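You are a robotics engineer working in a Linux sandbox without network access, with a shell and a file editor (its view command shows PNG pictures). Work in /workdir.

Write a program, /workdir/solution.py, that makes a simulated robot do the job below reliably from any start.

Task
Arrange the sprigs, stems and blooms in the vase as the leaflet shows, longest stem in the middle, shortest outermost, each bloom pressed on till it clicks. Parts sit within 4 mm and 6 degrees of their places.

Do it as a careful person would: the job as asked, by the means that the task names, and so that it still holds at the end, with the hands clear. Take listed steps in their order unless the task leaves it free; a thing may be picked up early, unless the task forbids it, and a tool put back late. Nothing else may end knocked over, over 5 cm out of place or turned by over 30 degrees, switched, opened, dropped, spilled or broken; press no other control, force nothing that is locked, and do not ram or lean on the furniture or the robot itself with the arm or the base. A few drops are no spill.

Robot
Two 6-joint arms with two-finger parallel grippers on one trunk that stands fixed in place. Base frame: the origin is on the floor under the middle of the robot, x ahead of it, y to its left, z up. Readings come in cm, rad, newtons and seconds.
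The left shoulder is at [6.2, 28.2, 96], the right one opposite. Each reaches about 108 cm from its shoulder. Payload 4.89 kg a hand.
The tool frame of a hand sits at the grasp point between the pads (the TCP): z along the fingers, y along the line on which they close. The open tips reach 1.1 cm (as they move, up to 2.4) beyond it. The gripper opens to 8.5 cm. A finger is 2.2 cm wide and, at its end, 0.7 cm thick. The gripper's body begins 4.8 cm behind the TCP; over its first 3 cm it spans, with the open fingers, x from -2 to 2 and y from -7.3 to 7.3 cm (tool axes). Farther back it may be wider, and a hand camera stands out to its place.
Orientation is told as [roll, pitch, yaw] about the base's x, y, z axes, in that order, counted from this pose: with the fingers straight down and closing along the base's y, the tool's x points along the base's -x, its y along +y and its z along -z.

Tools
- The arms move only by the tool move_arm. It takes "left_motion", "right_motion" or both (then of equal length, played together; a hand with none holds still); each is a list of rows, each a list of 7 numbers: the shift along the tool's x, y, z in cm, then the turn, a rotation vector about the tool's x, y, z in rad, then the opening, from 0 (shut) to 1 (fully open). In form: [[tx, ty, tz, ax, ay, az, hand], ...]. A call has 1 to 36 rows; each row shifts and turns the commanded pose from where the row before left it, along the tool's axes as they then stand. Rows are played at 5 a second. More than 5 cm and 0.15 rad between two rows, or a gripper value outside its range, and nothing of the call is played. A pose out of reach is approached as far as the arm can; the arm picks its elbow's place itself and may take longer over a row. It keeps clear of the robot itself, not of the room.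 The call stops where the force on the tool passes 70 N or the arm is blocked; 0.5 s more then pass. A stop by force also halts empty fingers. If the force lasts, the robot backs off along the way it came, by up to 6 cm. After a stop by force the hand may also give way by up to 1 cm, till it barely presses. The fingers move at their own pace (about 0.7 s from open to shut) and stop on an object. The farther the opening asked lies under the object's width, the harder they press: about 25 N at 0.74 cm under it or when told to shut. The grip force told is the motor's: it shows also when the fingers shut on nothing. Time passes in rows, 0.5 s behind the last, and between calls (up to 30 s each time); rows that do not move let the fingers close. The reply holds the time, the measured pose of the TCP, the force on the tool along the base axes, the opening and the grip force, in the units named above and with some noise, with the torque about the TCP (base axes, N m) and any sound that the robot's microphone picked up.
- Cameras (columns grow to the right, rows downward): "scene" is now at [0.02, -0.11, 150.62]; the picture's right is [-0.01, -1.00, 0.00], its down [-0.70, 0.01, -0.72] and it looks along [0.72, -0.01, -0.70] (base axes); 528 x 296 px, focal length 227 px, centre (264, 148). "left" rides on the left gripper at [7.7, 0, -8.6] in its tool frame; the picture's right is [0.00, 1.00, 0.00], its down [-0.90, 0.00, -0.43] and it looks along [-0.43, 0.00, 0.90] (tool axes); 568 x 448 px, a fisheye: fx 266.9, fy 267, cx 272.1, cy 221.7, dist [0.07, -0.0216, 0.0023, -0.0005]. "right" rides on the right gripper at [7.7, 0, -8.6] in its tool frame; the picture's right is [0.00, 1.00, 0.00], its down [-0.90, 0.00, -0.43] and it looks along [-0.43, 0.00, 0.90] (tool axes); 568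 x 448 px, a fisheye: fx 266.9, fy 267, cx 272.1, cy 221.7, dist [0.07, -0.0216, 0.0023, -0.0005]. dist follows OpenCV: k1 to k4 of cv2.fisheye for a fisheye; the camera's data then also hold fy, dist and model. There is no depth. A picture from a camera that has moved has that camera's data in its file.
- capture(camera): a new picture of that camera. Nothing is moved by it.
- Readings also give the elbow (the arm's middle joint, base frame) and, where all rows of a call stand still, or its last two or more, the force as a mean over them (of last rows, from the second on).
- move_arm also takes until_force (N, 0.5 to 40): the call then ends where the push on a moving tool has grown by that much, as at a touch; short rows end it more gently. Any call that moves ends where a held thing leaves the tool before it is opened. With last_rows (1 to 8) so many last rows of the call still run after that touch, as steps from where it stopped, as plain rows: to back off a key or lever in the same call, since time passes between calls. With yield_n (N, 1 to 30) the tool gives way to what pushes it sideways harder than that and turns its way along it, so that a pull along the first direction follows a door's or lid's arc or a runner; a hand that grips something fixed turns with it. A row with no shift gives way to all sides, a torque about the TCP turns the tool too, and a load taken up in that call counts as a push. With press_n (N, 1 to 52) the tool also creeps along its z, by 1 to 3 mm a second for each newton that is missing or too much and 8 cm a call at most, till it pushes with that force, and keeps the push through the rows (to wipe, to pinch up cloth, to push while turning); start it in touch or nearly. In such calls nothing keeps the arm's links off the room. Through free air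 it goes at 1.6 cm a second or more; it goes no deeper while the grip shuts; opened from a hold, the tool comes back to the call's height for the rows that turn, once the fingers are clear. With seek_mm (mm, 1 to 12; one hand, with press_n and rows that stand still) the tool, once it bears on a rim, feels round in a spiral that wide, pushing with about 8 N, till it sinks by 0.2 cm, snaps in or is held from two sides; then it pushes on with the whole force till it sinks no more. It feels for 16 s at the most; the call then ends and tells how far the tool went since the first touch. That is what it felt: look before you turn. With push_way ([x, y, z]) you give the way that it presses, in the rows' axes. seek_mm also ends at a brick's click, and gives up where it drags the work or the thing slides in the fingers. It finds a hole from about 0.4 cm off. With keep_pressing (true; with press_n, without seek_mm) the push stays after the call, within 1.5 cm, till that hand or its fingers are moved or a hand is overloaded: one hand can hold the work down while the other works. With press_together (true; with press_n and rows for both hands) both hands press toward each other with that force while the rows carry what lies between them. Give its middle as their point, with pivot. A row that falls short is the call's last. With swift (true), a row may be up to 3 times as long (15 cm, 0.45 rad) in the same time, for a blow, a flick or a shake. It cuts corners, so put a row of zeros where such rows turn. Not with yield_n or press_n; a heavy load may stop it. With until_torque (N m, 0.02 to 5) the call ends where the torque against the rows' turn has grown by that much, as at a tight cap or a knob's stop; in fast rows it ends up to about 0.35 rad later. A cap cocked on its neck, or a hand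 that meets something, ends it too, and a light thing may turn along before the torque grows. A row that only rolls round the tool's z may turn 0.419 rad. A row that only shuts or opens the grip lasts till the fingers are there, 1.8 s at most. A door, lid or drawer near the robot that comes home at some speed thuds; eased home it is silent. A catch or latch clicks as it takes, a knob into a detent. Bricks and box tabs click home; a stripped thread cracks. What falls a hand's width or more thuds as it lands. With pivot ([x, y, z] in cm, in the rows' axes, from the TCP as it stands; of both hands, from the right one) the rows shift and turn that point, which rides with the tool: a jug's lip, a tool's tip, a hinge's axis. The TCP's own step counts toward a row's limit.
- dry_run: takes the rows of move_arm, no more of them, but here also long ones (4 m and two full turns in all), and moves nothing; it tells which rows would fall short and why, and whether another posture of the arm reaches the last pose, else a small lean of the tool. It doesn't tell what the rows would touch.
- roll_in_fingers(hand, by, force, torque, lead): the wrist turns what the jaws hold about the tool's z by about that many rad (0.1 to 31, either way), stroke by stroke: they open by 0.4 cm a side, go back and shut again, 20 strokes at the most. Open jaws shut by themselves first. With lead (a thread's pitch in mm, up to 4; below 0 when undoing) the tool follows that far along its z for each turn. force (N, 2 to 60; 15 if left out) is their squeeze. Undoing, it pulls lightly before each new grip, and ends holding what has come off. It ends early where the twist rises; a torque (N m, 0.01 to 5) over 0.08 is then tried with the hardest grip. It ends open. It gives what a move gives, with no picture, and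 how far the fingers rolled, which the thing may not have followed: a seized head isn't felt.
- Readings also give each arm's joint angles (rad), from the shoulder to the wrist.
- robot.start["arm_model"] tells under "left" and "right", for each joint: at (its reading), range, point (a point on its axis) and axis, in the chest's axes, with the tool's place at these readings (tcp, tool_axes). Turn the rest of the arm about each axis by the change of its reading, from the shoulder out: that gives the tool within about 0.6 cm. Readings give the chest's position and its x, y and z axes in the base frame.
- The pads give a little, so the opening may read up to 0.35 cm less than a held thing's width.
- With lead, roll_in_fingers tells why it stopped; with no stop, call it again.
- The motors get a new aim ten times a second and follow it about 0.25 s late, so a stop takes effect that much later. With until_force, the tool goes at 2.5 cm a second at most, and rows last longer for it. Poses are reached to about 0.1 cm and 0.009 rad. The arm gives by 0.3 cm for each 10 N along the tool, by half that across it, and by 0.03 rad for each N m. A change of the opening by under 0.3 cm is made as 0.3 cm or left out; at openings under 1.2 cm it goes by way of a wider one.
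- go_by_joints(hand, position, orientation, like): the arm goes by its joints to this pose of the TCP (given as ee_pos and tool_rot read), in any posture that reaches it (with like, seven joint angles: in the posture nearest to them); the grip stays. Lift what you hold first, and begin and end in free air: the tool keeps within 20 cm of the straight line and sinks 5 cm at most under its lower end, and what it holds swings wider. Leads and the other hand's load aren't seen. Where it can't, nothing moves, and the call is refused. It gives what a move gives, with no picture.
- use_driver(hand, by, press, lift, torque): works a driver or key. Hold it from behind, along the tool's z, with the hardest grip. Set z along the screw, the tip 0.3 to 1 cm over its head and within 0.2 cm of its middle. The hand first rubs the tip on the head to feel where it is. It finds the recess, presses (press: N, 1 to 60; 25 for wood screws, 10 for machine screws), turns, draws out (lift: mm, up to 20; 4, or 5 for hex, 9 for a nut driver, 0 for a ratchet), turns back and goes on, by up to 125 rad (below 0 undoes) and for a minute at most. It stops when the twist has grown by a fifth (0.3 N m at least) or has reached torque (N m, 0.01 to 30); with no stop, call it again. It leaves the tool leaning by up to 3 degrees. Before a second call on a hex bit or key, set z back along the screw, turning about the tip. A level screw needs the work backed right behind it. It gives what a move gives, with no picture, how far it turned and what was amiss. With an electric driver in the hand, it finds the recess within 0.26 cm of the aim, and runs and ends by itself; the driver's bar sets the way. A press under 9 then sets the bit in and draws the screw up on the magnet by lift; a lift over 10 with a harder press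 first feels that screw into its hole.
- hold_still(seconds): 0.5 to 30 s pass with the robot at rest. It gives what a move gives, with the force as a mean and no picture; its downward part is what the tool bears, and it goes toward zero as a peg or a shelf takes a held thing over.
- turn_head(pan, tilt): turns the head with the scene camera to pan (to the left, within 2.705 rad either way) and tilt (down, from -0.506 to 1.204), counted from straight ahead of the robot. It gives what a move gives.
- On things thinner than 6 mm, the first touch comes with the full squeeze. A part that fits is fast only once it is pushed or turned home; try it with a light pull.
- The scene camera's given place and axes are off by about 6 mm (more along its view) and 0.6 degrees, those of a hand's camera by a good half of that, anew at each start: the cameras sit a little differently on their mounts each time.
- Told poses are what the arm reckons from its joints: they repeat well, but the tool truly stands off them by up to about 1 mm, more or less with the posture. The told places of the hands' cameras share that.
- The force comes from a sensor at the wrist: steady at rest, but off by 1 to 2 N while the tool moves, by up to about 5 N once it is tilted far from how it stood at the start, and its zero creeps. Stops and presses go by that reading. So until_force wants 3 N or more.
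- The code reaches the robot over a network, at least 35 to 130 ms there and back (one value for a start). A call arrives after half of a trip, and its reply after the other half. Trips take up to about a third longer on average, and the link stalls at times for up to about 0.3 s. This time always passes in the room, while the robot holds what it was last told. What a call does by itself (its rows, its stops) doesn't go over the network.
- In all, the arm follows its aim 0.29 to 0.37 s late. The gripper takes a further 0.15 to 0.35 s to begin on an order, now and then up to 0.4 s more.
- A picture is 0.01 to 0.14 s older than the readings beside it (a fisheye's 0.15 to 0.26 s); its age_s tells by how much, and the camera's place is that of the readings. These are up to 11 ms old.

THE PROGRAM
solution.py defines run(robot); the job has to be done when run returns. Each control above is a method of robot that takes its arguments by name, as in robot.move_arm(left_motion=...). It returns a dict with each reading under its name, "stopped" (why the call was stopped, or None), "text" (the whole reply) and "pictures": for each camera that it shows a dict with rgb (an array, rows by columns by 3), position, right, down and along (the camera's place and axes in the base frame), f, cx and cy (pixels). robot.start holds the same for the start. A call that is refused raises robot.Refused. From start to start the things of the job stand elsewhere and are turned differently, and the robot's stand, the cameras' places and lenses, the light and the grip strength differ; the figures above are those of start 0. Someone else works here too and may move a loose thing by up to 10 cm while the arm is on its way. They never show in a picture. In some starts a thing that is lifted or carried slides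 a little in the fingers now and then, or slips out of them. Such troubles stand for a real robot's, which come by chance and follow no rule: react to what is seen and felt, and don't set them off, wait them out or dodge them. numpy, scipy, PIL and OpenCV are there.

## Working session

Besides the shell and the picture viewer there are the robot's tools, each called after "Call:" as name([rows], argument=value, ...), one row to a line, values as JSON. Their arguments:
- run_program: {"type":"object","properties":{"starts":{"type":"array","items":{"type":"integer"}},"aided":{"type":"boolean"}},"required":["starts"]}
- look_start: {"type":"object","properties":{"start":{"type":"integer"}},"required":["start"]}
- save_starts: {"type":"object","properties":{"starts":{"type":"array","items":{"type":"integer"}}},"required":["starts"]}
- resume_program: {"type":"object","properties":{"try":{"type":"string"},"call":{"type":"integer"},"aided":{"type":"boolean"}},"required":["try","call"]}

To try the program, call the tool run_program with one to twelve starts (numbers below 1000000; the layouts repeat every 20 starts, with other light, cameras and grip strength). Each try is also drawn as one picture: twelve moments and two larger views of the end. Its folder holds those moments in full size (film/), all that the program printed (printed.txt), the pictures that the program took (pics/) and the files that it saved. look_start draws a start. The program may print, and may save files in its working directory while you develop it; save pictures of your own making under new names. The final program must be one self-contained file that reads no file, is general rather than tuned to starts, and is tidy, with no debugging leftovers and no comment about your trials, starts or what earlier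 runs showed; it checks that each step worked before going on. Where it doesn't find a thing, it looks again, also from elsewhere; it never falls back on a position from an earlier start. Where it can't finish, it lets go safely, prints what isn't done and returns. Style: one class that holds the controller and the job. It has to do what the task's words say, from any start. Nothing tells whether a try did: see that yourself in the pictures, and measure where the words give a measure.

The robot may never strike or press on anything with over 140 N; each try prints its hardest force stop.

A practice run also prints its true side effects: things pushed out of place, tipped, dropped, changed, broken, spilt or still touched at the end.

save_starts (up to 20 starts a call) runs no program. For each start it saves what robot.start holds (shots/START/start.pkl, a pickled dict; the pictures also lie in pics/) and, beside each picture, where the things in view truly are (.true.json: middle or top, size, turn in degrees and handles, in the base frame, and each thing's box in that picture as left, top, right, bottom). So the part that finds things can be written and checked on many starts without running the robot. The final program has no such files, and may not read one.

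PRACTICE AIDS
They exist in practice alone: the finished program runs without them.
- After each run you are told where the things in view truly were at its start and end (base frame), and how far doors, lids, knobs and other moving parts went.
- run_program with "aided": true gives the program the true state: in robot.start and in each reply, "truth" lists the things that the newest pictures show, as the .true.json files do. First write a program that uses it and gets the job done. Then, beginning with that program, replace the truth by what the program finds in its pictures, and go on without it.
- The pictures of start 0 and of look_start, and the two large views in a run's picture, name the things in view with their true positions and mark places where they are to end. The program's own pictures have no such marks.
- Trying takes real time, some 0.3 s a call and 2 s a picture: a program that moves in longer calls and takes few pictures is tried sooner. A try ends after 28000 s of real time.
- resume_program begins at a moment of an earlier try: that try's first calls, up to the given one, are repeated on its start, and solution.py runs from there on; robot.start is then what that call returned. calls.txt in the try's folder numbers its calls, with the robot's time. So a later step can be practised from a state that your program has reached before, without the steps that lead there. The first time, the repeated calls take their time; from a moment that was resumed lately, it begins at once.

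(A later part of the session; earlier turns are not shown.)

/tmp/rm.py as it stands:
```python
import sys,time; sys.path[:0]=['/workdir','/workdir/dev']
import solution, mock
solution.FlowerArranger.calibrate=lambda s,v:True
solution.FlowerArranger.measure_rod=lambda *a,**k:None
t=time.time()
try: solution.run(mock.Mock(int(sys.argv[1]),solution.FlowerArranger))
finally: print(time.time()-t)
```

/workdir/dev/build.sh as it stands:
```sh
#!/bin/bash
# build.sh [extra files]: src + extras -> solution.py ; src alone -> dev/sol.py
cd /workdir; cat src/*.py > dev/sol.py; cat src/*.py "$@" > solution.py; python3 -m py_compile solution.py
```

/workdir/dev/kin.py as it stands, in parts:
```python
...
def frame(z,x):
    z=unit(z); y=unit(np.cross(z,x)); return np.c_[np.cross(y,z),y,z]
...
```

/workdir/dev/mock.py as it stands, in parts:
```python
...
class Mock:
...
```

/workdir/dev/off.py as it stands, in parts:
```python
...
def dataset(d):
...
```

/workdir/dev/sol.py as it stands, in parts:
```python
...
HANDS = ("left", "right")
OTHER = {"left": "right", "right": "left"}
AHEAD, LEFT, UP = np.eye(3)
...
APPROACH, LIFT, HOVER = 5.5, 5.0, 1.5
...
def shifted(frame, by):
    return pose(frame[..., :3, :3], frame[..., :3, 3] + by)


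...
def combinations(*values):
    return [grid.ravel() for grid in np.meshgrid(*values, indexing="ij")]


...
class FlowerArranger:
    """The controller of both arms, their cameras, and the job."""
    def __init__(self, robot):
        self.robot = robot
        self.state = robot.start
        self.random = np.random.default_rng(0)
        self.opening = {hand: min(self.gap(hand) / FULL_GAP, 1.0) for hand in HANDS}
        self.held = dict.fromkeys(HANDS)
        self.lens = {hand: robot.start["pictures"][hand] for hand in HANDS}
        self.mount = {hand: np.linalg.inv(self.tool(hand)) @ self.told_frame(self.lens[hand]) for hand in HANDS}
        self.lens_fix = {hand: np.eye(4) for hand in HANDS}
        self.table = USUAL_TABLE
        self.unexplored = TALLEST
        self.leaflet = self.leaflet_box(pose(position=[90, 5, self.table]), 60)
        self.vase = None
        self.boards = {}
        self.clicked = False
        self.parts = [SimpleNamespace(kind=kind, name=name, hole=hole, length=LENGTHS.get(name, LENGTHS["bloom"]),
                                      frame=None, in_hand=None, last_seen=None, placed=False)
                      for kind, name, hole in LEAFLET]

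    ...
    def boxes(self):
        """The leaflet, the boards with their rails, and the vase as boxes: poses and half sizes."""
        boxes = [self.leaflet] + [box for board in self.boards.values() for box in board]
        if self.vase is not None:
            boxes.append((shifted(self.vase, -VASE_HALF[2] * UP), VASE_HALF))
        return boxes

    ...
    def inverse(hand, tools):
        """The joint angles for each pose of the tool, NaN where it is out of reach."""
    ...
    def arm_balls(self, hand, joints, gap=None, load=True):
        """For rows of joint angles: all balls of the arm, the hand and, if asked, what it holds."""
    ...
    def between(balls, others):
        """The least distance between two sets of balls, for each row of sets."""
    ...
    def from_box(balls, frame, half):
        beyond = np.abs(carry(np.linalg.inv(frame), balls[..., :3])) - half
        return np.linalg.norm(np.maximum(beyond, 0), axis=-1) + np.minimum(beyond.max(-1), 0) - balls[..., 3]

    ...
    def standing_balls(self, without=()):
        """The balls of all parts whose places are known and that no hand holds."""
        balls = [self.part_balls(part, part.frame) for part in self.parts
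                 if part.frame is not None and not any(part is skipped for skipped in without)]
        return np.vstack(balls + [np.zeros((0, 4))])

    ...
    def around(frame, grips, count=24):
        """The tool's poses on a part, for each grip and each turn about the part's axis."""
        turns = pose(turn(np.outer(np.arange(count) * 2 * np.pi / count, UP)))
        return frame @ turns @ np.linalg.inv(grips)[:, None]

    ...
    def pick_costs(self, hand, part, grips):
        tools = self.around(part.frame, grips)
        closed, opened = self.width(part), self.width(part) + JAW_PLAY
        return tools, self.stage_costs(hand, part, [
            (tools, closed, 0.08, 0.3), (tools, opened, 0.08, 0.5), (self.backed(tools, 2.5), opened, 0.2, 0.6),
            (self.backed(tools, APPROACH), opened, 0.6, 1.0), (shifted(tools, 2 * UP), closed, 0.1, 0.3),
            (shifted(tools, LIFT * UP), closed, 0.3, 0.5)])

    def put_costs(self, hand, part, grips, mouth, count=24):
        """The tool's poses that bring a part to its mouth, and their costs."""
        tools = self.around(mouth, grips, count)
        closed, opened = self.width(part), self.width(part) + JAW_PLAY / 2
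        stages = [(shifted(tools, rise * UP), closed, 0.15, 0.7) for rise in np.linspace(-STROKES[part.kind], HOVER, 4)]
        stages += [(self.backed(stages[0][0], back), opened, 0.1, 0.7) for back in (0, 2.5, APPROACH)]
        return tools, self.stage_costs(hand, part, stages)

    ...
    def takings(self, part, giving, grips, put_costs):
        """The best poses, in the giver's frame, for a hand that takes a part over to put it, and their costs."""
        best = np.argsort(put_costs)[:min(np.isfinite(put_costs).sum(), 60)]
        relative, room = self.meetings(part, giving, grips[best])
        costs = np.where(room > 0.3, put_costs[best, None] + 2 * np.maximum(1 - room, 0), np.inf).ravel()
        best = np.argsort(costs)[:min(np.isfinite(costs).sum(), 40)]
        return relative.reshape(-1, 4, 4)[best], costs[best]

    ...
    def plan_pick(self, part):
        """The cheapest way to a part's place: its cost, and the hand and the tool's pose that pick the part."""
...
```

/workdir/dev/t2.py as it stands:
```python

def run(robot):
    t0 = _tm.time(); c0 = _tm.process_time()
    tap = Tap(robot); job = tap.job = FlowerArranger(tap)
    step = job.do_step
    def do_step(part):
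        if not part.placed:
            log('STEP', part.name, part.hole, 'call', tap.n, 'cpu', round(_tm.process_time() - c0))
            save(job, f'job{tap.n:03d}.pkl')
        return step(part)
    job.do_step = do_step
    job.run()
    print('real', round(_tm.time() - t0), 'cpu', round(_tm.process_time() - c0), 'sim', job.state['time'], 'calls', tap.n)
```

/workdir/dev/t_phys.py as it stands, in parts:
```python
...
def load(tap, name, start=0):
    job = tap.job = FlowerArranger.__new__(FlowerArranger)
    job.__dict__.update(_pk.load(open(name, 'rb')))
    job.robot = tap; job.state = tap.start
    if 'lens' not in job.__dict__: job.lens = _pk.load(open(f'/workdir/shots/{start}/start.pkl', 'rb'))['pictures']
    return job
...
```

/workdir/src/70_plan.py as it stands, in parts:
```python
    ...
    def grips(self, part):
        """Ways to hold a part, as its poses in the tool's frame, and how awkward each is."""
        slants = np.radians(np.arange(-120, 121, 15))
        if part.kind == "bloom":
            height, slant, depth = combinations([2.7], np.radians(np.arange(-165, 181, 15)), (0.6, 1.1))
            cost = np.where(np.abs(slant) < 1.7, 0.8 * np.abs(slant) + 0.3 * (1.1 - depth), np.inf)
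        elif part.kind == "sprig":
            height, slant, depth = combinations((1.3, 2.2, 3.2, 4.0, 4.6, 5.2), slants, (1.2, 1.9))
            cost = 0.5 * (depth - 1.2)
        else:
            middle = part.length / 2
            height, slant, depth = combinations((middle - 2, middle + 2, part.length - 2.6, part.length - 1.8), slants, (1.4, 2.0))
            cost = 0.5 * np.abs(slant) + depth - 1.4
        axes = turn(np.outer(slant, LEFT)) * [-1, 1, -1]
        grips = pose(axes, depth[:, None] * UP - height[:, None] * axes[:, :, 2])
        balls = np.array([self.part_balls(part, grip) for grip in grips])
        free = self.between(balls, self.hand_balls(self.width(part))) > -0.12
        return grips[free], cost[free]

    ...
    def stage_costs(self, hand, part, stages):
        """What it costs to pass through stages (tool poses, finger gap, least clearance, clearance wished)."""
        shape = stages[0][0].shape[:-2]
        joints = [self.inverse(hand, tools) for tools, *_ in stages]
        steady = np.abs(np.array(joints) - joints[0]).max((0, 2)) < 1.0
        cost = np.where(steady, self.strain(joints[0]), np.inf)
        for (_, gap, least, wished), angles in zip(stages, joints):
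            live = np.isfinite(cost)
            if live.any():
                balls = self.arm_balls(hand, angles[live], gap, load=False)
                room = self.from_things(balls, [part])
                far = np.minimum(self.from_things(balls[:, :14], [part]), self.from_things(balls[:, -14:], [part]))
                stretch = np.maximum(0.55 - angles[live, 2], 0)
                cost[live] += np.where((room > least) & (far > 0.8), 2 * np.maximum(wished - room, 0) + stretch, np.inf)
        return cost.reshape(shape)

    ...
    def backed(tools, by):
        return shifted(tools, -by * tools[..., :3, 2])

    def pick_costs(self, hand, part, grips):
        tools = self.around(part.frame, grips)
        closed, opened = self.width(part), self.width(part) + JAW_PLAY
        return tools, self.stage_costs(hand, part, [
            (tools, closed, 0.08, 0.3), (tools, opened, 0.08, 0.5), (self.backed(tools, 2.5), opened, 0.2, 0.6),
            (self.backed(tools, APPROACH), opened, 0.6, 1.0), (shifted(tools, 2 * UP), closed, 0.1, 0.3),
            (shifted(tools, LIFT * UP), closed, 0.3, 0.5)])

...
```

```bash
cd /workdir && cat dev/rm.py dev/off.py dev/mock.py; ls /tmp/p_*.pkl; ls runs
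```

```text
# rm.py SETNUM... : whole job on the kinematic mock, parts as detected in the survey set
import sys; sys.path.insert(0,'/workdir/dev')
from off import *
import sol, mock
V='v' in sys.argv
sol.log=lambda *a: print(*a) if V or a[0] in('PLAN','HOVER') and 'q' not in sys.argv else None
for d in SETS:
    if d[-2:] not in sys.argv[1:]: continue
    n=int(d[-2:]); old,g=dataset(d); vs=g['calib']+g['survey']
    m=mock.Mock(n,FlowerArranger); job=FlowerArranger(m)
    job.vase,job.table,job.lens_fix=old.vase,old.table,old.lens_fix
    f=f'/tmp/p_{d}.pkl'
    if not os.path.exists(f):
        job.spot_boards(vs); job.spot_leaflet(vs); job.identify(vs+sum([v for k,v in g.items() if isinstance(k,tuple)],[]))
        pickle.dump((job.boards,job.leaflet,[p.frame for p in job.parts]),open(f,'wb'))
    job.boards,job.leaflet,fr=pickle.load(open(f,'rb')); job.unexplored=0
    for p,F in zip(job.parts,fr): p.frame=F
    job.measure=lambda v,p,F:F if len(v)>1 else None
    job.measure_bloom=lambda v,c,F,**k:F
    job.align_rod=lambda v,F,*a:F
    job.refine_vase=lambda *a:True
    job.agreement=lambda *a:1.0
    job.fingers_on=lambda *a:True
    job.search=lambda *a:print('SEARCH')
    job.make_view=lambda hand,pic:SimpleNamespace(frame=job.tool(hand)@job.mount[hand])
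    mv=m.move_arm
    def move(**kw):
        r=mv(**kw)
        for h in HANDS:
            if h+'_motion' in kw:
                if job.held[h] and job.opening[h]==0: r[h+'_finger_gap']=job.width(job.held[h])
                if kw.get('until_force')==TOUCH_FORCE and job.held[h].kind=='bloom': r['stopped']='x'
        if kw.get('until_force')==PRESS_FORCE: r['text']='heard: snap'
        return r
    m.move_arm=move
    for name in ('route','hand_over','aim','enter','meeting_place','lay_down'):
        def wrap(f=getattr(job,name),name=name):
            def w(*a,**k):
                t=time.time(); r=f(*a,**k); job.cnt[name]=job.cnt.get(name,0)+1
                if r is None or r is False: job.cnt[name+'_FAIL']=job.cnt.get(name+'_FAIL',0)+1
                return r
            return w
        setattr(job,name,wrap())
    print('=====',d,'vase',job.vase[:2,3],round(np.degrees(np.arctan2(job.vase[1,0],job.vase[0,0]))))
    for h in HANDS: job.set_gap(h,IDLE_GAP)
    for p in job.parts:
        job.cnt={}; t0=time.time(); s0=job.state['time']
        if p.frame is None and not any(o.frame is not None and o.name==p.name for o in job.loose()):
            p.placed,p.frame=True,job.place_of(p); print(p.name,'not detected'); continue
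        ok=job.do_step(p)
        print(f"{p.name:7}",ok,'cpu',round(time.time()-t0),'sim',round(job.state['time']-s0),job.cnt,flush=True)
        if not ok:
            for h in HANDS: job.held[h]=None
            p.placed,p.frame,p.in_hand=True,job.place_of(p),None
import sys,pickle,glob,json,time,os
sys.path.insert(0,'/workdir/dev')
os.system('cat /workdir/src/*.py > /workdir/dev/sol.py')
from sol import *
import sol; sol.log=lambda *a: None
np.set_printoptions(precision=2,suppress=True,linewidth=200)
def job_for(s):
    return FlowerArranger(SimpleNamespace(start=pickle.load(open(f'/workdir/shots/{s%20}/start.pkl','rb')),Refused=RuntimeError))
def view_of(job,f,fix=True):
    c=pickle.load(open(f,'rb'))
    job.state=c['state']
    if 'picture' in c:
        if fix and c['fix']: job.lens_fix=c['fix']
        v=job.make_view(c['hand'],c['picture'])
    else: v=job.make_view(c['hand'],c)
    v.state=c['state']; v.truth=c.get('truth'); v.vase=c.get('vase'); v.file=f
    return v
def loaded(jobfile, capfile=None, start=0):
    job=FlowerArranger.__new__(FlowerArranger); job.__dict__.update(pickle.load(open(jobfile,'rb')))
    if 'lens' not in job.__dict__: job.lens=pickle.load(open(f'/workdir/shots/{start}/start.pkl','rb'))['pictures']
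    if 'leaflet' not in job.__dict__: job.leaflet=job.leaflet_box(pose(position=[130,5,74]),60)
    if capfile: job.state=pickle.load(open(capfile,'rb'))['state']
    return job
def dataset(d):
    import re
    d='/workdir/runs/'+d; job=loaded(d+'/job.pkl'); job.truth=pickle.load(open(d+'/truth.pkl','rb')); groups={}; key='calib'
    import mock
    for t in mock.truth_of(int(d.split('start')[-1])):
        if not any(u['name']==t['name'] and np.linalg.norm(np.subtract(u['centre'],t['centre']))<1 for u in job.truth): job.truth.append(t)
    for l in open(d+'/log.txt'):
        w=l.split()
        if w[0]=='SURVEY': key='survey'
        elif w[0]=='LEAFLET': key='leaflet'
        elif w[0]=='CLOSE': key=(w[1]+' '+w[2],tuple(json.loads(l[l.index('['):l.index(']')+1])))
        elif w[1]=='capture':
            v=view_of(job,f'{d}/c{int(w[0]):03d}.pkl',fix=False); groups.setdefault(key,[]).append(v)
    return job,groups
SETS=sorted(os.path.basename(d) for d in glob.glob('/workdir/runs/01[567]_*'))
def grid(ims,cols,out='/tmp/a.png'):
    ims=[np.clip(i,0,255).astype(np.uint8) for i in ims]
    while len(ims)%cols: ims.append(0*ims[0])
    cv2.imwrite(out,np.vstack([np.hstack(ims[i:i+cols]) for i in range(0,len(ims),cols)])[...,::-1])
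def true_frame(t):
    c=np.array(t['centre'],float); R=turn(np.radians(t['yaw'])*UP); n=t['name']
    L=LENGTHS['sprig' if 'sprig' in n else 'bloom' if 'bloom' in n else n.split()[0]]
    return c,L,t['tilt']
# kinematic stand-in for the robot: no physics, no pictures
import pickle, numpy as np, json, sys
from scipy.spatial.transform import Rotation
def truth_of(s):
    T={}
    for c in ['scene','left','right']:
        for t in json.load(open(f'/workdir/shots/{s%20}/pics/000_{c}.true.json'))['things']: T[(t['name'],tuple(t['centre']))]=t
    return list(T.values())
class Mock:
    Refused=RuntimeError
    def __init__(s, n, cls):
        s.start=pickle.load(open(f'/workdir/shots/{n%20}/start.pkl','rb')); s.start['truth']=truth_of(n); s.cls=cls
        s.state={k:v for k,v in s.start.items() if k not in('pictures','truth')}; s.rows=0
    def move_arm(s, **kw):
        st=dict(s.state); n=0
        for h in ('left','right'):
            if h+'_motion' not in kw: continue
            R=Rotation.from_euler('xyz',st[h+'_tool_rot']).as_matrix()*[-1,1,-1]; p=np.array(st[h+'_ee_pos'],float)
            rows=kw[h+'_motion']; assert 1<=len(rows)<=36; n=len(rows)
            for r in rows:
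                assert np.linalg.norm(r[:3])<=5 and np.linalg.norm(r[3:6])<=.15,r
                p=p+R@r[:3]; R=R@Rotation.from_rotvec(r[3:6]).as_matrix()
            T=np.eye(4);T[:3,:3]=R;T[:3,3]=p
            q=s.cls.inverse(h,T)[0]
            if not np.isfinite(q[0]): print('MOCK: unreachable',h,p); q=np.delete(st[h+'_joint angles'],2)
            st[h+'_ee_pos']=p.tolist(); st[h+'_tool_rot']=Rotation.from_matrix(R*[-1,1,-1]).as_euler('xyz').tolist()
            st[h+'_joint angles']=np.insert(q,2,0).tolist(); st[h+'_finger_gap']=max(rows[-1][6]*8.5,0.5)
        st['time']=round(st['time']+n/5+.6,1); st['stopped']=None; st['text']=''; s.state=st
        return st
    def capture(s, camera): return dict(pictures={camera:s.start['pictures'][camera]})
/tmp/p_015_start20.pkl
002_start1
003_start0
004_start12
005_start0
005_start12
005_start6
006_start0
007_start0
008_start0
009_start0
010_start0
011_start0
012_start0
013_start0
014_start0
015_start20
015_start25
016_start21
016_start22
016_start23
016_start26
016_start27
016_start29
016_start30
016_start33
016_start35
016_start36
016_start37
016_start39
```

```bash
cd /workdir && sed -i 's/frame=None, in_hand=None, last_seen=None, placed=False)/frame=None, in_hand=None, last_seen=None, placed=False, clicked=False)/' src/10_init.py && cat > /tmp/q1.py <<'E'
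import sys; sys.path.insert(0,'/workdir/dev')
from off import *
import sol, mock
d='015_start20'
old,g=dataset(d)
m=mock.Mock(20,FlowerArranger); job=FlowerArranger(m)
job.vase,job.table,job.lens_fix=old.vase,old.table,old.lens_fix
job.boards,job.leaflet,fr=pickle.load(open(f'/tmp/p_{d}.pkl','rb')); job.unexplored=0
for p,F in zip(job.parts,fr): p.frame=F
for p in job.parts: print(p.name, None if p.frame is None else (p.frame[:3,3],p.frame[:3,2]))
print(job.leaflet, job.boards['blooms'])
part=[p for p in job.parts if p.kind=='sprig' and abs(p.frame[0,3]-93.4)<1][0]
grips,aw=job.grips(part)
print(len(grips))
tools=job.around(part.frame,grips).reshape(-1,4,4)
for hand in HANDS:
    q=job.inverse(hand,tools); ok=np.isfinite(q[:,0]); print(hand,ok.sum())
    if ok.any():
        b=job.arm_balls(hand,q[ok],0.5,load=False)
        t=(b[...,2]-74-b[...,3]).min(1)
        bx=[job.from_box(b,*x).min(1) for x in job.boxes()]
        pt=job.between(b,job.standing_balls([part]))
        allv=np.c_[t,np.transpose(bx),pt]
        o=np.argsort(-allv.min(1))[:8]
        print(allv[o]); print(tools[ok][o][:,:3,2])
E
python3 /tmp/q1.py
```

```text
sprig (array([ 93.43, -15.04,  74.31]), array([-0.79,  0.61,  0.11]))
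sprig (array([ 84.83, -31.61,  74.89]), array([ 0.07, -0.05,  1.  ]))
sprig (array([ 82.59, -23.03,  75.22]), array([-0.52,  0.85,  0.11]))
short (array([78.65, 38.55, 76.22]), array([ 0.99, -0.12,  0.01]))
short (array([77.62, 29.6 , 76.26]), array([ 0.99, -0.11,  0.  ]))
pink (array([ 77.73, -30.95,  74.96]), array([0., 0., 1.]))
red (array([ 68.67, -22.74,  74.89]), array([0., 0., 1.]))
medium (array([77.71, 43.21, 76.22]), array([ 0.99, -0.11,  0.  ]))
medium (array([75.61, 25.3 , 76.28]), array([ 0.99, -0.11,  0.  ]))
yellow (array([ 65.64, -13.77,  73.92]), array([0., 0., 1.]))
purple (array([ 69.95, -31.64,  74.93]), array([0., 0., 1.]))
long (array([75.14, 34.43, 76.23]), array([ 0.99, -0.11,  0.  ]))
orange (array([ 72.02, -10.75,  77.52]), array([-0.02,  0.87, -0.49]))
(array([[  0.94,   0.03,   0.34, 112.15],
       [ -0.03,   1.  ,  -0.01,   0.33],
       [ -0.34,   0.  ,   0.94,  84.53],
       [  0.  ,   0.  ,   0.  ,   1.  ]]), array([ 9. , 21. , 14.3])) [(array([[  1.  ,   0.  ,   0.  ,  77.5 ],
       [  0.  ,   1.  ,   0.  , -23.75],
       [  0.  ,   0.  ,   1.  ,  74.43],
       [  0.  ,   0.  ,   0.  ,   1.  ]]), array([11.  , 12.  ,  0.45])), (array([[  1.  ,   0.  ,   0.  ,  85.5 ],
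       [  0.  ,   1.  ,   0.  , -23.75],
       [  0.  ,   0.  ,   1.  ,  75.98],
       [  0.  ,   0.  ,   0.  ,   1.  ]]), array([ 1.5, 11.5,  1.1]))]
142
left 251
[[-0.07  6.73 18.22 17.24 17.74  0.06  0.53  8.06  5.3 ]
 [-0.07  6.73 18.22 17.24 17.74  0.06  0.53  6.29  5.2 ]
 [-0.14  7.19 15.89 14.83 14.97  0.01  0.89  6.32  6.11]
 [-0.14  5.37 15.89 14.83 14.97  0.01  0.89  8.1   6.78]
 [-0.15  6.08 18.26 17.14 17.74  0.61  0.63  7.01  5.49]
 [-0.15  6.08 18.26 17.14 17.74  0.61  0.63  7.97  5.68]
 [-0.    7.22 18.13 17.09 17.76 -0.18  0.36  8.13  5.06]
 [-0.    7.22 18.13 17.09 17.76 -0.18  0.36  5.76  4.98]]
[[ 0.32 -0.25 -0.92]
 [ 0.32 -0.25 -0.92]
 [ 0.18 -0.43 -0.89]
 [ 0.18 -0.43 -0.89]
 [ 0.32 -0.25 -0.92]
 [ 0.32 -0.25 -0.92]
 [ 0.32 -0.25 -0.92]
 [ 0.32 -0.25 -0.92]]
right 968
[[ 0.14  0.82 28.9  33.68 30.41  0.42  1.73 16.66  7.95]
 [ 0.14  4.97 28.57 29.93 28.48  0.42  1.73 12.51  7.95]
 [ 0.11  3.93 27.32 31.08 28.5   0.27  1.23 13.72  6.63]
 [ 0.11  6.68 26.27 27.12 26.24  0.27  1.23  9.04  6.63]
 [ 0.06  0.19 29.39 34.28 31.    0.98  2.18 17.33  8.48]
 [ 0.06  4.34 28.91 30.47 28.88  0.98  2.18 13.13  8.48]
 [ 0.02  6.03 26.62 27.65 26.6   0.79  1.44  9.69  7.09]
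 [ 0.02  3.29 27.76 31.66 29.07  0.79  1.44 14.38  7.09]]
[[-0.09  0.07 -0.99]
 [-0.09  0.07 -0.99]
 [ 0.12 -0.09 -0.99]
 [ 0.12 -0.09 -0.99]
 [-0.09  0.07 -0.99]
 [-0.09  0.07 -0.99]
 [ 0.12 -0.09 -0.99]
 [ 0.12 -0.09 -0.99]]
```

```bash
cd /workdir && cat >> /tmp/q1.py <<'E'
print(job.plan_pick(part)[:2])
def desc(g):
    ax=g[:3,2]; 
    h=-g[0,3]/ax[0] if abs(ax[0])>1e-6 else np.nan
    return round(h,1), round(np.degrees(np.arctan2(-ax[0],-ax[2]))), round(g[2,3]+h*ax[2],1)
for hand in HANDS:
    tools,c=job.pick_costs(hand,part,grips)
    for i in np.flatnonzero(np.isfinite(c.min(1))): print(hand,'pick',desc(grips[i]),c[i].min(), job.takings(part,grips[i],grips,part.put_costs[OTHER[hand]])[1][:1])
    print(hand,'put',[(desc(grips[i]),round(part.put_costs[hand][i],1)) for i in np.flatnonzero(np.isfinite(part.put_costs[hand]))])
E
python3 /tmp/q1.py | tail -22
```

```text
 [ 0.32 -0.25 -0.92]
 [ 0.32 -0.25 -0.92]]
right 968
[[ 0.14  0.82 28.9  33.68 30.41  0.42  1.73 16.66  7.95]
 [ 0.14  4.97 28.57 29.93 28.48  0.42  1.73 12.51  7.95]
 [ 0.11  3.93 27.32 31.08 28.5   0.27  1.23 13.72  6.63]
 [ 0.11  6.68 26.27 27.12 26.24  0.27  1.23  9.04  6.63]
 [ 0.06  0.19 29.39 34.28 31.    0.98  2.18 17.33  8.48]
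 [ 0.06  4.34 28.91 30.47 28.88  0.98  2.18 13.13  8.48]
 [ 0.02  6.03 26.62 27.65 26.6   0.79  1.44  9.69  7.09]
 [ 0.02  3.29 27.76 31.66 29.07  0.79  1.44 14.38  7.09]]
[[-0.09  0.07 -0.99]
 [-0.09  0.07 -0.99]
 [ 0.12 -0.09 -0.99]
 [ 0.12 -0.09 -0.99]
 [-0.09  0.07 -0.99]
 [-0.09  0.07 -0.99]
 [ 0.12 -0.09 -0.99]
 [ 0.12 -0.09 -0.99]]
(np.float64(inf), 'left')
left put [((np.float64(4.0), -60, np.float64(1.9)), np.float64(2.5)), ((np.float64(4.0), -45, np.float64(1.9)), np.float64(2.0)), ((np.float64(4.0), 45, np.float64(1.9)), np.float64(2.2)), ((np.float64(4.0), 60, np.float64(1.9)), np.float64(2.6)), ((np.float64(4.6), -60, np.float64(1.2)), np.float64(1.2)), ((np.float64(4.6), -60, np.float64(1.9)), np.float64(0.9)), ((np.float64(4.6), -45, np.float64(1.9)), np.float64(0.8)), ((np.float64(4.6), 45, np.float64(1.9)), np.float64(0.9)), ((np.float64(4.6), 60, np.float64(1.2)), np.float64(1.3)), ((np.float64(4.6), 60, np.float64(1.9)), np.float64(1.0)), ((np.float64(5.2), -60, np.float64(1.2)), np.float64(0.6)), ((np.float64(5.2), -60, np.float64(1.9)), np.float64(0.9)), ((np.float64(5.2), 60, np.float64(1.2)), np.float64(0.6)), ((np.float64(5.2), 60, np.float64(1.9)), np.float64(1.0))]
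right put [((np.float64(4.0), -60, np.float64(1.9)), np.float64(2.5)), ((np.float64(4.0), -45, np.float64(1.9)), np.float64(2.1)), ((np.float64(4.0), 45, np.float64(1.9)), np.float64(2.1)), ((np.float64(4.0), 60, np.float64(1.9)), np.float64(2.6)), ((np.float64(4.6), -75, np.float64(1.2)), np.float64(1.3)), ((np.float64(4.6), -60, np.float64(1.2)), np.float64(1.2)), ((np.float64(4.6), -60, np.float64(1.9)), np.float64(0.9)), ((np.float64(4.6), -45, np.float64(1.9)), np.float64(0.8)), ((np.float64(4.6), 45, np.float64(1.9)), np.float64(0.8)), ((np.float64(4.6), 60, np.float64(1.2)), np.float64(1.2)), ((np.float64(4.6), 60, np.float64(1.9)), np.float64(1.0)), ((np.float64(5.2), -60, np.float64(1.2)), np.float64(0.6)), ((np.float64(5.2), -60, np.float64(1.9)), np.float64(0.9)), ((np.float64(5.2), 60, np.float64(1.2)), np.float64(0.6)), ((np.float64(5.2), 60, np.float64(1.9)), np.float64(1.0))]
```

```bash
cd /workdir && python3 - <<'E'
import re
p='src/70_plan.py'; s=open(p).read()
s=s.replace('''combinations((1.3, 2.2, 3.2, 4.0, 4.6, 5.2), slants, (1.2, 1.9))
            cost = 0.5 * (depth - 1.2)''','''combinations((1.3, 2.2, 3.2, 4.0, 4.6, 5.2), slants, (1.2, 1.8, 2.15))
            cost = 0.8 * (depth - 1.2) ** 2''')
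s=s.replace('''slants, (1.4, 2.0))
            cost = 0.5 * np.abs(slant) + depth - 1.4''','''slants, (1.3, 1.8, 2.15))
            cost = 0.5 * np.abs(slant) + 1.5 * (depth - 1.3) ** 2''')
s=s.replace('''            (tools, closed, 0.08, 0.3), (tools, opened, 0.08, 0.5), (self.backed(tools, 2.5), opened, 0.2, 0.6),
            (self.backed(tools, APPROACH), opened, 0.6, 1.0), (shifted(tools, 2 * UP), closed, 0.1, 0.3),
            (shifted(tools, LIFT * UP), closed, 0.3, 0.5)])''','''            (tools, closed, -0.05, 0.3), (tools, opened, -0.05, 0.5), (self.backed(tools, 2.5), opened, 0.1, 0.6),
            (self.backed(tools, APPROACH), opened, 0.6, 1.0), (shifted(tools, 2 * UP), closed, 0.0, 0.3),
            (shifted(tools, LIFT * UP), closed, 0.3, 0.5)])''')
s=s.replace('''2 * np.maximum(wished - room, 0) + stretch, np.inf)''','''tight + stretch, np.inf)''')
s=s.replace('''                stretch = np.maximum(0.55 - angles[live, 2], 0)
''','''                tight = 2 * np.maximum(wished - room, 0) + 8 * np.maximum(0.12 - room, 0)
                stretch = np.maximum(0.55 - angles[live, 2], 0)
''')
open(p,'w').write(s)
E
python3 /tmp/q1.py | tail -n +38 | cut -c1-200 | head -30; dev/build.sh dev/dbg.py dev/t2.py
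```

```text
 [ 0.18 -0.43 -0.89]
 [ 0.18 -0.43 -0.89]
 [ 0.32 -0.25 -0.92]
 [ 0.32 -0.25 -0.92]]
right 1490
[[ 0.39  5.04 28.69 30.03 28.59  0.45  1.75 12.65  8.09]
 [ 0.39  0.89 29.   33.77 30.49  0.45  1.75 16.77  8.09]
 [ 0.36  4.04 27.37 31.12 28.54  0.42  1.39 13.76  6.75]
 [ 0.36  6.75 26.34 27.16 26.29  0.42  1.39  9.11  6.75]
 [ 0.3   4.4  29.02 30.57 28.98  1.07  2.37 13.26  8.62]
 [ 0.27  3.41 27.81 31.7  29.1   0.86  1.64 14.43  7.2 ]
 [ 0.27  6.1  26.69 27.69 26.65  0.86  1.64  9.75  7.2 ]
 [ 0.3   0.25 29.48 34.37 31.08  1.07  2.37 17.43  8.62]]
[[-0.09  0.07 -0.99]
 [-0.09  0.07 -0.99]
 [ 0.12 -0.09 -0.99]
 [ 0.12 -0.09 -0.99]
 [-0.09  0.07 -0.99]
 [ 0.12 -0.09 -0.99]
 [ 0.12 -0.09 -0.99]
 [-0.09  0.07 -0.99]]
(np.float64(4.534073738023523), 'right')
left pick (np.float64(3.2), -60, np.float64(2.2)) 2.731665551861388 []
left pick (np.float64(3.2), 60, np.float64(2.2)) 3.166205103246055 []
left pick (np.float64(4.0), -60, np.float64(2.1)) 3.6191965692900756 []
left pick (np.float64(4.0), 60, np.float64(2.1)) 4.0531414611480425 []
left put [((np.float64(4.0), -60, np.float64(1.8)), np.float64(2.6)), ((np.float64(4.0), -60, np.float64(2.1)), np.float64(2.4)), ((np.float64(4.0), -45, np.float64(1.8)), np.float64(2.3)), ((np.float
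right pick (np.float64(1.3), -75, np.float64(2.2)) 2.0969607712329568 [0.55]
right pick (np.float64(1.3), 75, np.float64(2.2)) 2.2832592622114447 [0.55]
right pick (np.float64(2.2), -75, np.float64(2.2)) 1.1810024741380785 [1.31]
```

Call:
run_program(starts=[20,21,22,23,25,26], aided=true)

```text
start 20: the program ran to its end; ended at 942 s after 425 calls; force stops 0; side effects: none; picture: runs/017_start20/film.png
truly, at the start (base frame, cm): blue and white vase middle [69.3, 3.6, 77.2], turned -105.0 degrees; short flower stem middle [83.2, 29.0, 76.4], turned -97.0 degrees; medium flower stem middle [84.8, 42.4, 76.4], turned -97.0 degrees; long flower stem middle [83.7, 33.4, 76.4], turned -97.0 degrees; medium flower stem middle [82.7, 24.5, 76.4], turned -97.0 degrees; short flower stem middle [84.3, 37.9, 76.4], turned -97.0 degrees; leaf sprig middle [89.3, -11.7, 75.2], turned 142.0 degrees; leaf sprig middle [80.1, -18.2, 75.6], turned -145.0 degrees; leaf sprig middle [85.5, -31.4, 80.3], turned -130.0 degrees; pink bloom middle [77.8, -30.8, 76.8], turned 124.0 degrees; yellow bloom middle [65.7, -13.7, 75.9], turned -6.0 degrees; orange bloom middle [72.0, -9.1, 76.6], turned 27.0 degrees; purple bloom middle [70.0, -31.5, 76.8], turned 180.0 degrees; red bloom middle [68.7, -22.6, 76.8], turned 4.0 degrees; stem board middle [83.7, 33.4, 75.2], turned -97.0 degrees; bloom board middle [77.5, -23.5, 75.5], turned -90.0 degrees
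truly, at the end (base frame, cm): blue and white vase middle [69.3, 3.6, 77.2], turned -105.0 degrees; short flower stem middle [69.1, -4.7, 82.1], turned -147.0 degrees; medium flower stem middle [69.8, -0.8, 83.6], turned -78.0 degrees; long flower stem middle [70.9, 2.9, 85.1], turned -109.0 degrees; medium flower stem middle [72.0, 6.8, 83.6], turned 107.0 degrees; short flower stem middle [73.1, 10.8, 82.1], turned -117.0 degrees; leaf sprig middle [65.8, -2.0, 81.9], turned 113.0 degrees; leaf sprig middle [68.5, 9.6, 82.0], turned 30.0 degrees; leaf sprig middle [66.9, 4.4, 82.0], turned -73.0 degrees; pink bloom middle [73.1, 10.8, 88.9], turned 161.0 degrees; yellow bloom middle [72.0, 6.5, 91.9], turned 17.0 degrees; orange bloom middle [70.7, 2.6, 94.9], turned -97.0 degrees; purple bloom middle [69.5, -0.9, 91.9], turned -165.0 degrees; red bloom middle [69.1, -4.7, 88.9], turned 11.0 degrees
All parts are in their places.
real 2183 cpu 115 sim 941.7 calls 425

start 21: the program ran to its end; ended at 237 s after 94 calls; force stops 0; side effects: none; picture: runs/017_start21/film.png
truly, at the start (base frame, cm): blue and white vase middle [85.8, 9.7, 77.2], turned -39.0 degrees; short flower stem middle [96.2, 38.3, 76.4], turned -74.0 degrees; medium flower stem middle [92.5, 51.3, 76.4], turned -74.0 degrees; long flower stem middle [94.9, 42.7, 76.4], turned -74.0 degrees; medium flower stem middle [97.4, 34.0, 76.4], turned -74.0 degrees; short flower stem middle [93.7, 47.0, 76.4], turned -74.0 degrees; leaf sprig middle [95.2, -18.1, 80.4], turned -159.0 degrees; leaf sprig middle [95.1, -25.9, 80.3], turned -134.0 degrees; pink bloom middle [86.9, -21.5, 76.8], turned 176.0 degrees; yellow bloom middle [78.0, -6.0, 76.8], turned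 -148.0 degrees; orange bloom middle [87.4, -13.5, 76.8], turned 176.0 degrees; purple bloom middle [83.5, -28.3, 76.8], turned -172.0 degrees; red bloom middle [75.3, -15.5, 75.5], turned 73.0 degrees; bloom board middle [87.6, -17.5, 75.5], turned -94.0 degrees
truly, at the end (base frame, cm): blue and white vase middle [85.8, 9.7, 77.2], turned -39.0 degrees; short flower stem middle [96.2, 38.3, 76.4], turned -74.0 degrees; medium flower stem middle [92.5, 51.3, 76.4], turned -74.0 degrees; long flower stem middle [94.9, 42.7, 76.4], turned -74.0 degrees; medium flower stem middle [97.4, 34.0, 76.4], turned -74.0 degrees; short flower stem middle [93.7, 47.0, 76.4], turned -74.0 degrees; leaf sprig middle [99.1, -4.6, 75.2], turned 7.0 degrees; leaf sprig middle [80.2, 12.0, 81.9], turned -147.0 degrees; leaf sprig middle [84.7, 8.1, 81.9], turned -132.0 degrees; pink bloom middle [86.9, -21.5, 76.8], turned 176.0 degrees; yellow bloom middle [78.0, -6.0, 76.8], turned -148.0 degrees; orange bloom middle [87.4, -13.5, 76.8], turned 176.0 degrees; purple bloom middle [83.5, -28.3, 76.8], turned -172.0 degrees; red bloom middle [75.3, -15.5, 75.5], turned 73.0 degrees
Not done: sprig sprig isn't in its place; short stem isn't in its place; short stem isn't in its place; pink bloom isn't in its place; red bloom isn't in its place; medium stem isn't in its place; medium stem isn't in its place; yellow bloom isn't in its place; purple bloom isn't in its place; long stem isn't in its place; orange bloom isn't in its place
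real 513 cpu 60 sim 236.7 calls 94

start 22: the program ran to its end; ended at 1077 s after 455 calls; force stops 0; side effects: none; picture: runs/017_start22/film.png
truly, at the start (base frame, cm): blue and white vase middle [81.2, 8.7, 77.2], turned 54.0 degrees; short flower stem middle [86.3, 36.2, 76.4], turned -101.0 degrees; medium flower stem middle [88.8, 49.4, 76.4], turned -101.0 degrees; long flower stem middle [87.1, 40.6, 76.4], turned -101.0 degrees; medium flower stem middle [85.5, 31.7, 76.4], turned -101.0 degrees; short flower stem middle [88.0, 45.0, 76.4], turned -101.0 degrees; leaf sprig middle [96.5, 5.8, 75.2], turned 128.0 degrees; leaf sprig middle [89.1, -18.2, 80.4], turned -156.0 degrees; leaf sprig middle [88.0, -26.2, 77.2], turned 110.0 degrees; pink bloom middle [80.9, -22.0, 76.8], turned 179.0 degrees; yellow bloom middle [72.9, -12.3, 76.8], turned 23.0 degrees; orange bloom middle [81.1, -14.0, 76.8], turned 179.0 degrees; purple bloom middle [72.7, -23.8, 76.8], turned 66.0 degrees; red bloom middle [81.7, -6.6, 76.8], turned 166.0 degrees; bloom board middle [81.5, -18.0, 75.5], turned -91.0 degrees; stem board middle [87.1, 40.6, 75.2], turned -101.0 degrees
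truly, at the end (base frame, cm): blue and white vase middle [81.2, 8.8, 77.2], turned 54.0 degrees; short flower stem middle [74.9, 3.4, 82.2], turned -114.0 degrees; medium flower stem middle [77.7, 6.6, 83.6], turned -136.0 degrees; long flower stem middle [79.6, 9.7, 85.1], turned -65.0 degrees; medium flower stem middle [82.0, 13.2, 83.6], turned -92.0 degrees; short flower stem middle [84.7, 16.3, 82.1], turned -88.0 degrees; leaf sprig middle [86.4, 12.4, 82.0], turned -17.0 degrees; leaf sprig middle [83.3, 7.8, 81.9], turned -116.0 degrees; leaf sprig middle [79.9, 2.6, 81.9], turned -161.0 degrees; pink bloom middle [74.8, 3.5, 88.9], turned -164.0 degrees; yellow bloom middle [78.1, 6.7, 91.9], turned 18.0 degrees; orange bloom middle [79.3, 9.4, 94.9], turned -173.0 degrees; purple bloom middle [81.8, 13.3, 91.9], turned 83.0 degrees; red bloom middle [85.0, 16.3, 88.9], turned 107.0 degrees
All parts are in their places.
real 2480 cpu 158 sim 1076.8 calls 455

start 23: the program ran to its end; ended at 274 s after 106 calls; force stops 0; side effects: none; picture: runs/017_start23/film.png
truly, at the start (base frame, cm): blue and white vase middle [85.3, 10.5, 77.2], turned 39.0 degrees; short flower stem middle [91.0, 32.5, 76.4], turned -89.0 degrees; medium flower stem middle [90.9, 46.0, 76.4], turned -89.0 degrees; long flower stem middle [91.0, 37.0, 76.4], turned -89.0 degrees; medium flower stem middle [91.1, 28.0, 76.4], turned -89.0 degrees; short flower stem middle [91.0, 41.5, 76.4], turned -89.0 degrees; leaf sprig middle [94.9, -10.8, 75.2], turned -79.0 degrees; leaf sprig middle [88.5, -14.3, 77.7], turned -77.0 degrees; leaf sprig middle [90.5, -26.4, 80.3], turned -130.0 degrees; pink bloom middle [83.6, -26.1, 76.8], turned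 -84.0 degrees; yellow bloom middle [73.9, -7.8, 76.8], turned -142.0 degrees; orange bloom middle [82.0, -14.5, 76.8], turned -180.0 degrees; purple bloom middle [72.7, -29.4, 76.8], turned -137.0 degrees; red bloom middle [72.6, -17.9, 76.8], turned -146.0 degrees
truly, at the end (base frame, cm): blue and white vase middle [85.3, 10.5, 77.2], turned 39.0 degrees; short flower stem middle [91.0, 32.5, 76.4], turned -89.0 degrees; medium flower stem middle [90.9, 46.0, 76.4], turned -89.0 degrees; long flower stem middle [91.0, 37.0, 76.4], turned -89.0 degrees; medium flower stem middle [91.1, 28.0, 76.4], turned -89.0 degrees; short flower stem middle [91.0, 41.5, 76.4], turned -89.0 degrees; leaf sprig middle [94.9, -10.8, 75.2], turned -79.0 degrees; leaf sprig middle [81.9, 5.3, 82.0], turned -49.0 degrees; leaf sprig middle [87.0, 9.1, 81.9], turned -110.0 degrees; pink bloom middle [83.6, -26.1, 76.8], turned -84.0 degrees; yellow bloom middle [73.9, -7.8, 76.8], turned -142.0 degrees; orange bloom middle [82.0, -14.5, 76.8], turned -180.0 degrees; purple bloom middle [72.7, -29.4, 76.8], turned -137.0 degrees; red bloom middle [72.6, -17.9, 76.8], turned -146.0 degrees
Not done: sprig sprig isn't in its place; short stem isn't in its place; short stem isn't in its place; pink bloom isn't in its place; red bloom isn't in its place; medium stem isn't in its place; medium stem isn't in its place; yellow bloom isn't in its place; purple bloom isn't in its place; long stem isn't in its place; orange bloom isn't in its place
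real 619 cpu 59 sim 273.6 calls 106

start 25: the program ran to its end; ended at 476 s after 206 calls; force stops 0; side effects: none; picture: runs/017_start25/film.png
truly, at the start (base frame, cm): blue and white vase middle [74.3, 1.0, 77.2], turned -165.0 degrees; short flower stem middle [83.9, 29.2, 76.4], turned -102.0 degrees; medium flower stem middle [86.6, 42.4, 76.4], turned -102.0 degrees; long flower stem middle [84.8, 33.6, 76.4], turned -102.0 degrees; medium flower stem middle [83.0, 24.7, 76.4], turned -102.0 degrees; short flower stem middle [85.7, 38.0, 76.4], turned -102.0 degrees; leaf sprig middle [90.5, -12.8, 75.2], turned 94.0 degrees; leaf sprig middle [78.0, -25.5, 75.6], turned 72.0 degrees; leaf sprig middle [85.5, -31.4, 80.3], turned -130.0 degrees; pink bloom middle [77.0, -27.5, 76.8], turned 180.0 degrees; yellow bloom middle [65.3, -14.7, 75.6], turned -143.0 degrees; orange bloom middle [76.3, -13.0, 76.4], turned 30.0 degrees; purple bloom middle [68.5, -36.1, 75.9], turned 126.0 degrees; red bloom middle [68.3, -23.0, 76.4], turned 173.0 degrees; bloom board middle [77.5, -23.5, 75.5], turned -90.0 degrees; stem board middle [84.8, 33.6, 75.2], turned -102.0 degrees
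truly, at the end (base frame, cm): blue and white vase middle [74.3, 1.0, 77.2], turned -165.0 degrees; short flower stem middle [83.9, 29.2, 76.4], turned -102.0 degrees; medium flower stem middle [86.6, 42.4, 76.4], turned -102.0 degrees; long flower stem middle [84.8, 33.6, 76.4], turned -102.0 degrees; medium flower stem middle [83.0, 24.7, 76.4], turned -102.0 degrees; short flower stem middle [85.7, 38.0, 76.4], turned -102.0 degrees; leaf sprig middle [90.5, -12.8, 75.2], turned 94.0 degrees; leaf sprig middle [79.2, 4.2, 81.9], turned 55.0 degrees; leaf sprig middle [74.0, 3.3, 82.0], turned -120.0 degrees; pink bloom middle [77.0, -27.5, 76.8], turned 180.0 degrees; yellow bloom middle [65.3, -14.7, 75.6], turned -143.0 degrees; orange bloom middle [76.3, -13.0, 76.4], turned 30.0 degrees; purple bloom middle [68.5, -36.1, 75.9], turned 126.0 degrees; red bloom middle [68.3, -23.0, 76.4], turned 173.0 degrees
Not done: sprig sprig isn't in its place; short stem isn't in its place; short stem isn't in its place; pink bloom isn't in its place; red bloom isn't in its place; medium stem isn't in its place; medium stem isn't in its place; yellow bloom isn't in its place; purple bloom isn't in its place; long stem isn't in its place; orange bloom isn't in its place
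real 944 cpu 120 sim 476.3 calls 206

start 26: the program ran to its end; ended at 400 s after 179 calls; force stops 0; side effects: none; picture: runs/017_start26/film.png
truly, at the start (base frame, cm): blue and white vase middle [81.2, 3.2, 77.2], turned 9.0 degrees; short flower stem middle [83.4, 33.8, 76.4], turned -81.0 degrees; medium flower stem middle [81.3, 47.1, 76.4], turned -81.0 degrees; long flower stem middle [82.7, 38.2, 76.4], turned -81.0 degrees; medium flower stem middle [84.1, 29.3, 76.4], turned -81.0 degrees; short flower stem middle [82.0, 42.7, 76.4], turned -81.0 degrees; leaf sprig middle [85.8, -11.9, 75.8], turned -25.0 degrees; leaf sprig middle [85.1, -23.6, 80.4], turned -155.0 degrees; leaf sprig middle [85.5, -31.4, 80.3], turned -130.0 degrees; pink bloom middle [77.0, -27.5, 76.8], turned -180.0 degrees; yellow bloom middle [69.8, -19.6, 76.8], turned -1.0 degrees; orange bloom middle [77.0, -19.5, 76.8], turned -180.0 degrees; purple bloom middle [67.8, -36.9, 75.9], turned -19.0 degrees; red bloom middle [77.8, -11.0, 75.9], turned -120.0 degrees; bloom board middle [77.5, -23.5, 75.5], turned -90.0 degrees
truly, at the end (base frame, cm): blue and white vase middle [81.2, 3.2, 77.2], turned 9.0 degrees; short flower stem middle [83.4, 33.8, 76.4], turned -81.0 degrees; medium flower stem middle [81.3, 47.1, 76.4], turned -81.0 degrees; long flower stem middle [82.7, 38.2, 76.4], turned -81.0 degrees; medium flower stem middle [84.1, 29.3, 76.4], turned -81.0 degrees; short flower stem middle [82.0, 42.7, 76.4], turned -81.0 degrees; leaf sprig middle [85.8, -11.9, 75.8], turned -25.0 degrees; leaf sprig middle [75.9, 0.6, 81.9], turned -118.0 degrees; leaf sprig middle [81.9, 1.3, 81.9], turned -134.0 degrees; pink bloom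 middle [77.0, -27.5, 76.8], turned -180.0 degrees; yellow bloom middle [69.8, -19.6, 76.8], turned -1.0 degrees; orange bloom middle [77.0, -19.5, 76.8], turned -180.0 degrees; purple bloom middle [67.8, -36.9, 75.9], turned -19.0 degrees; red bloom middle [77.8, -11.0, 75.9], turned -120.0 degrees
Not done: sprig sprig isn't in its place; short stem isn't in its place; short stem isn't in its place; pink bloom isn't in its place; red bloom isn't in its place; medium stem isn't in its place; medium stem isn't in its place; yellow bloom isn't in its place; purple bloom isn't in its place; long stem isn't in its place; orange bloom isn't in its place
real 752 cpu 68 sim 400.1 calls 179
```

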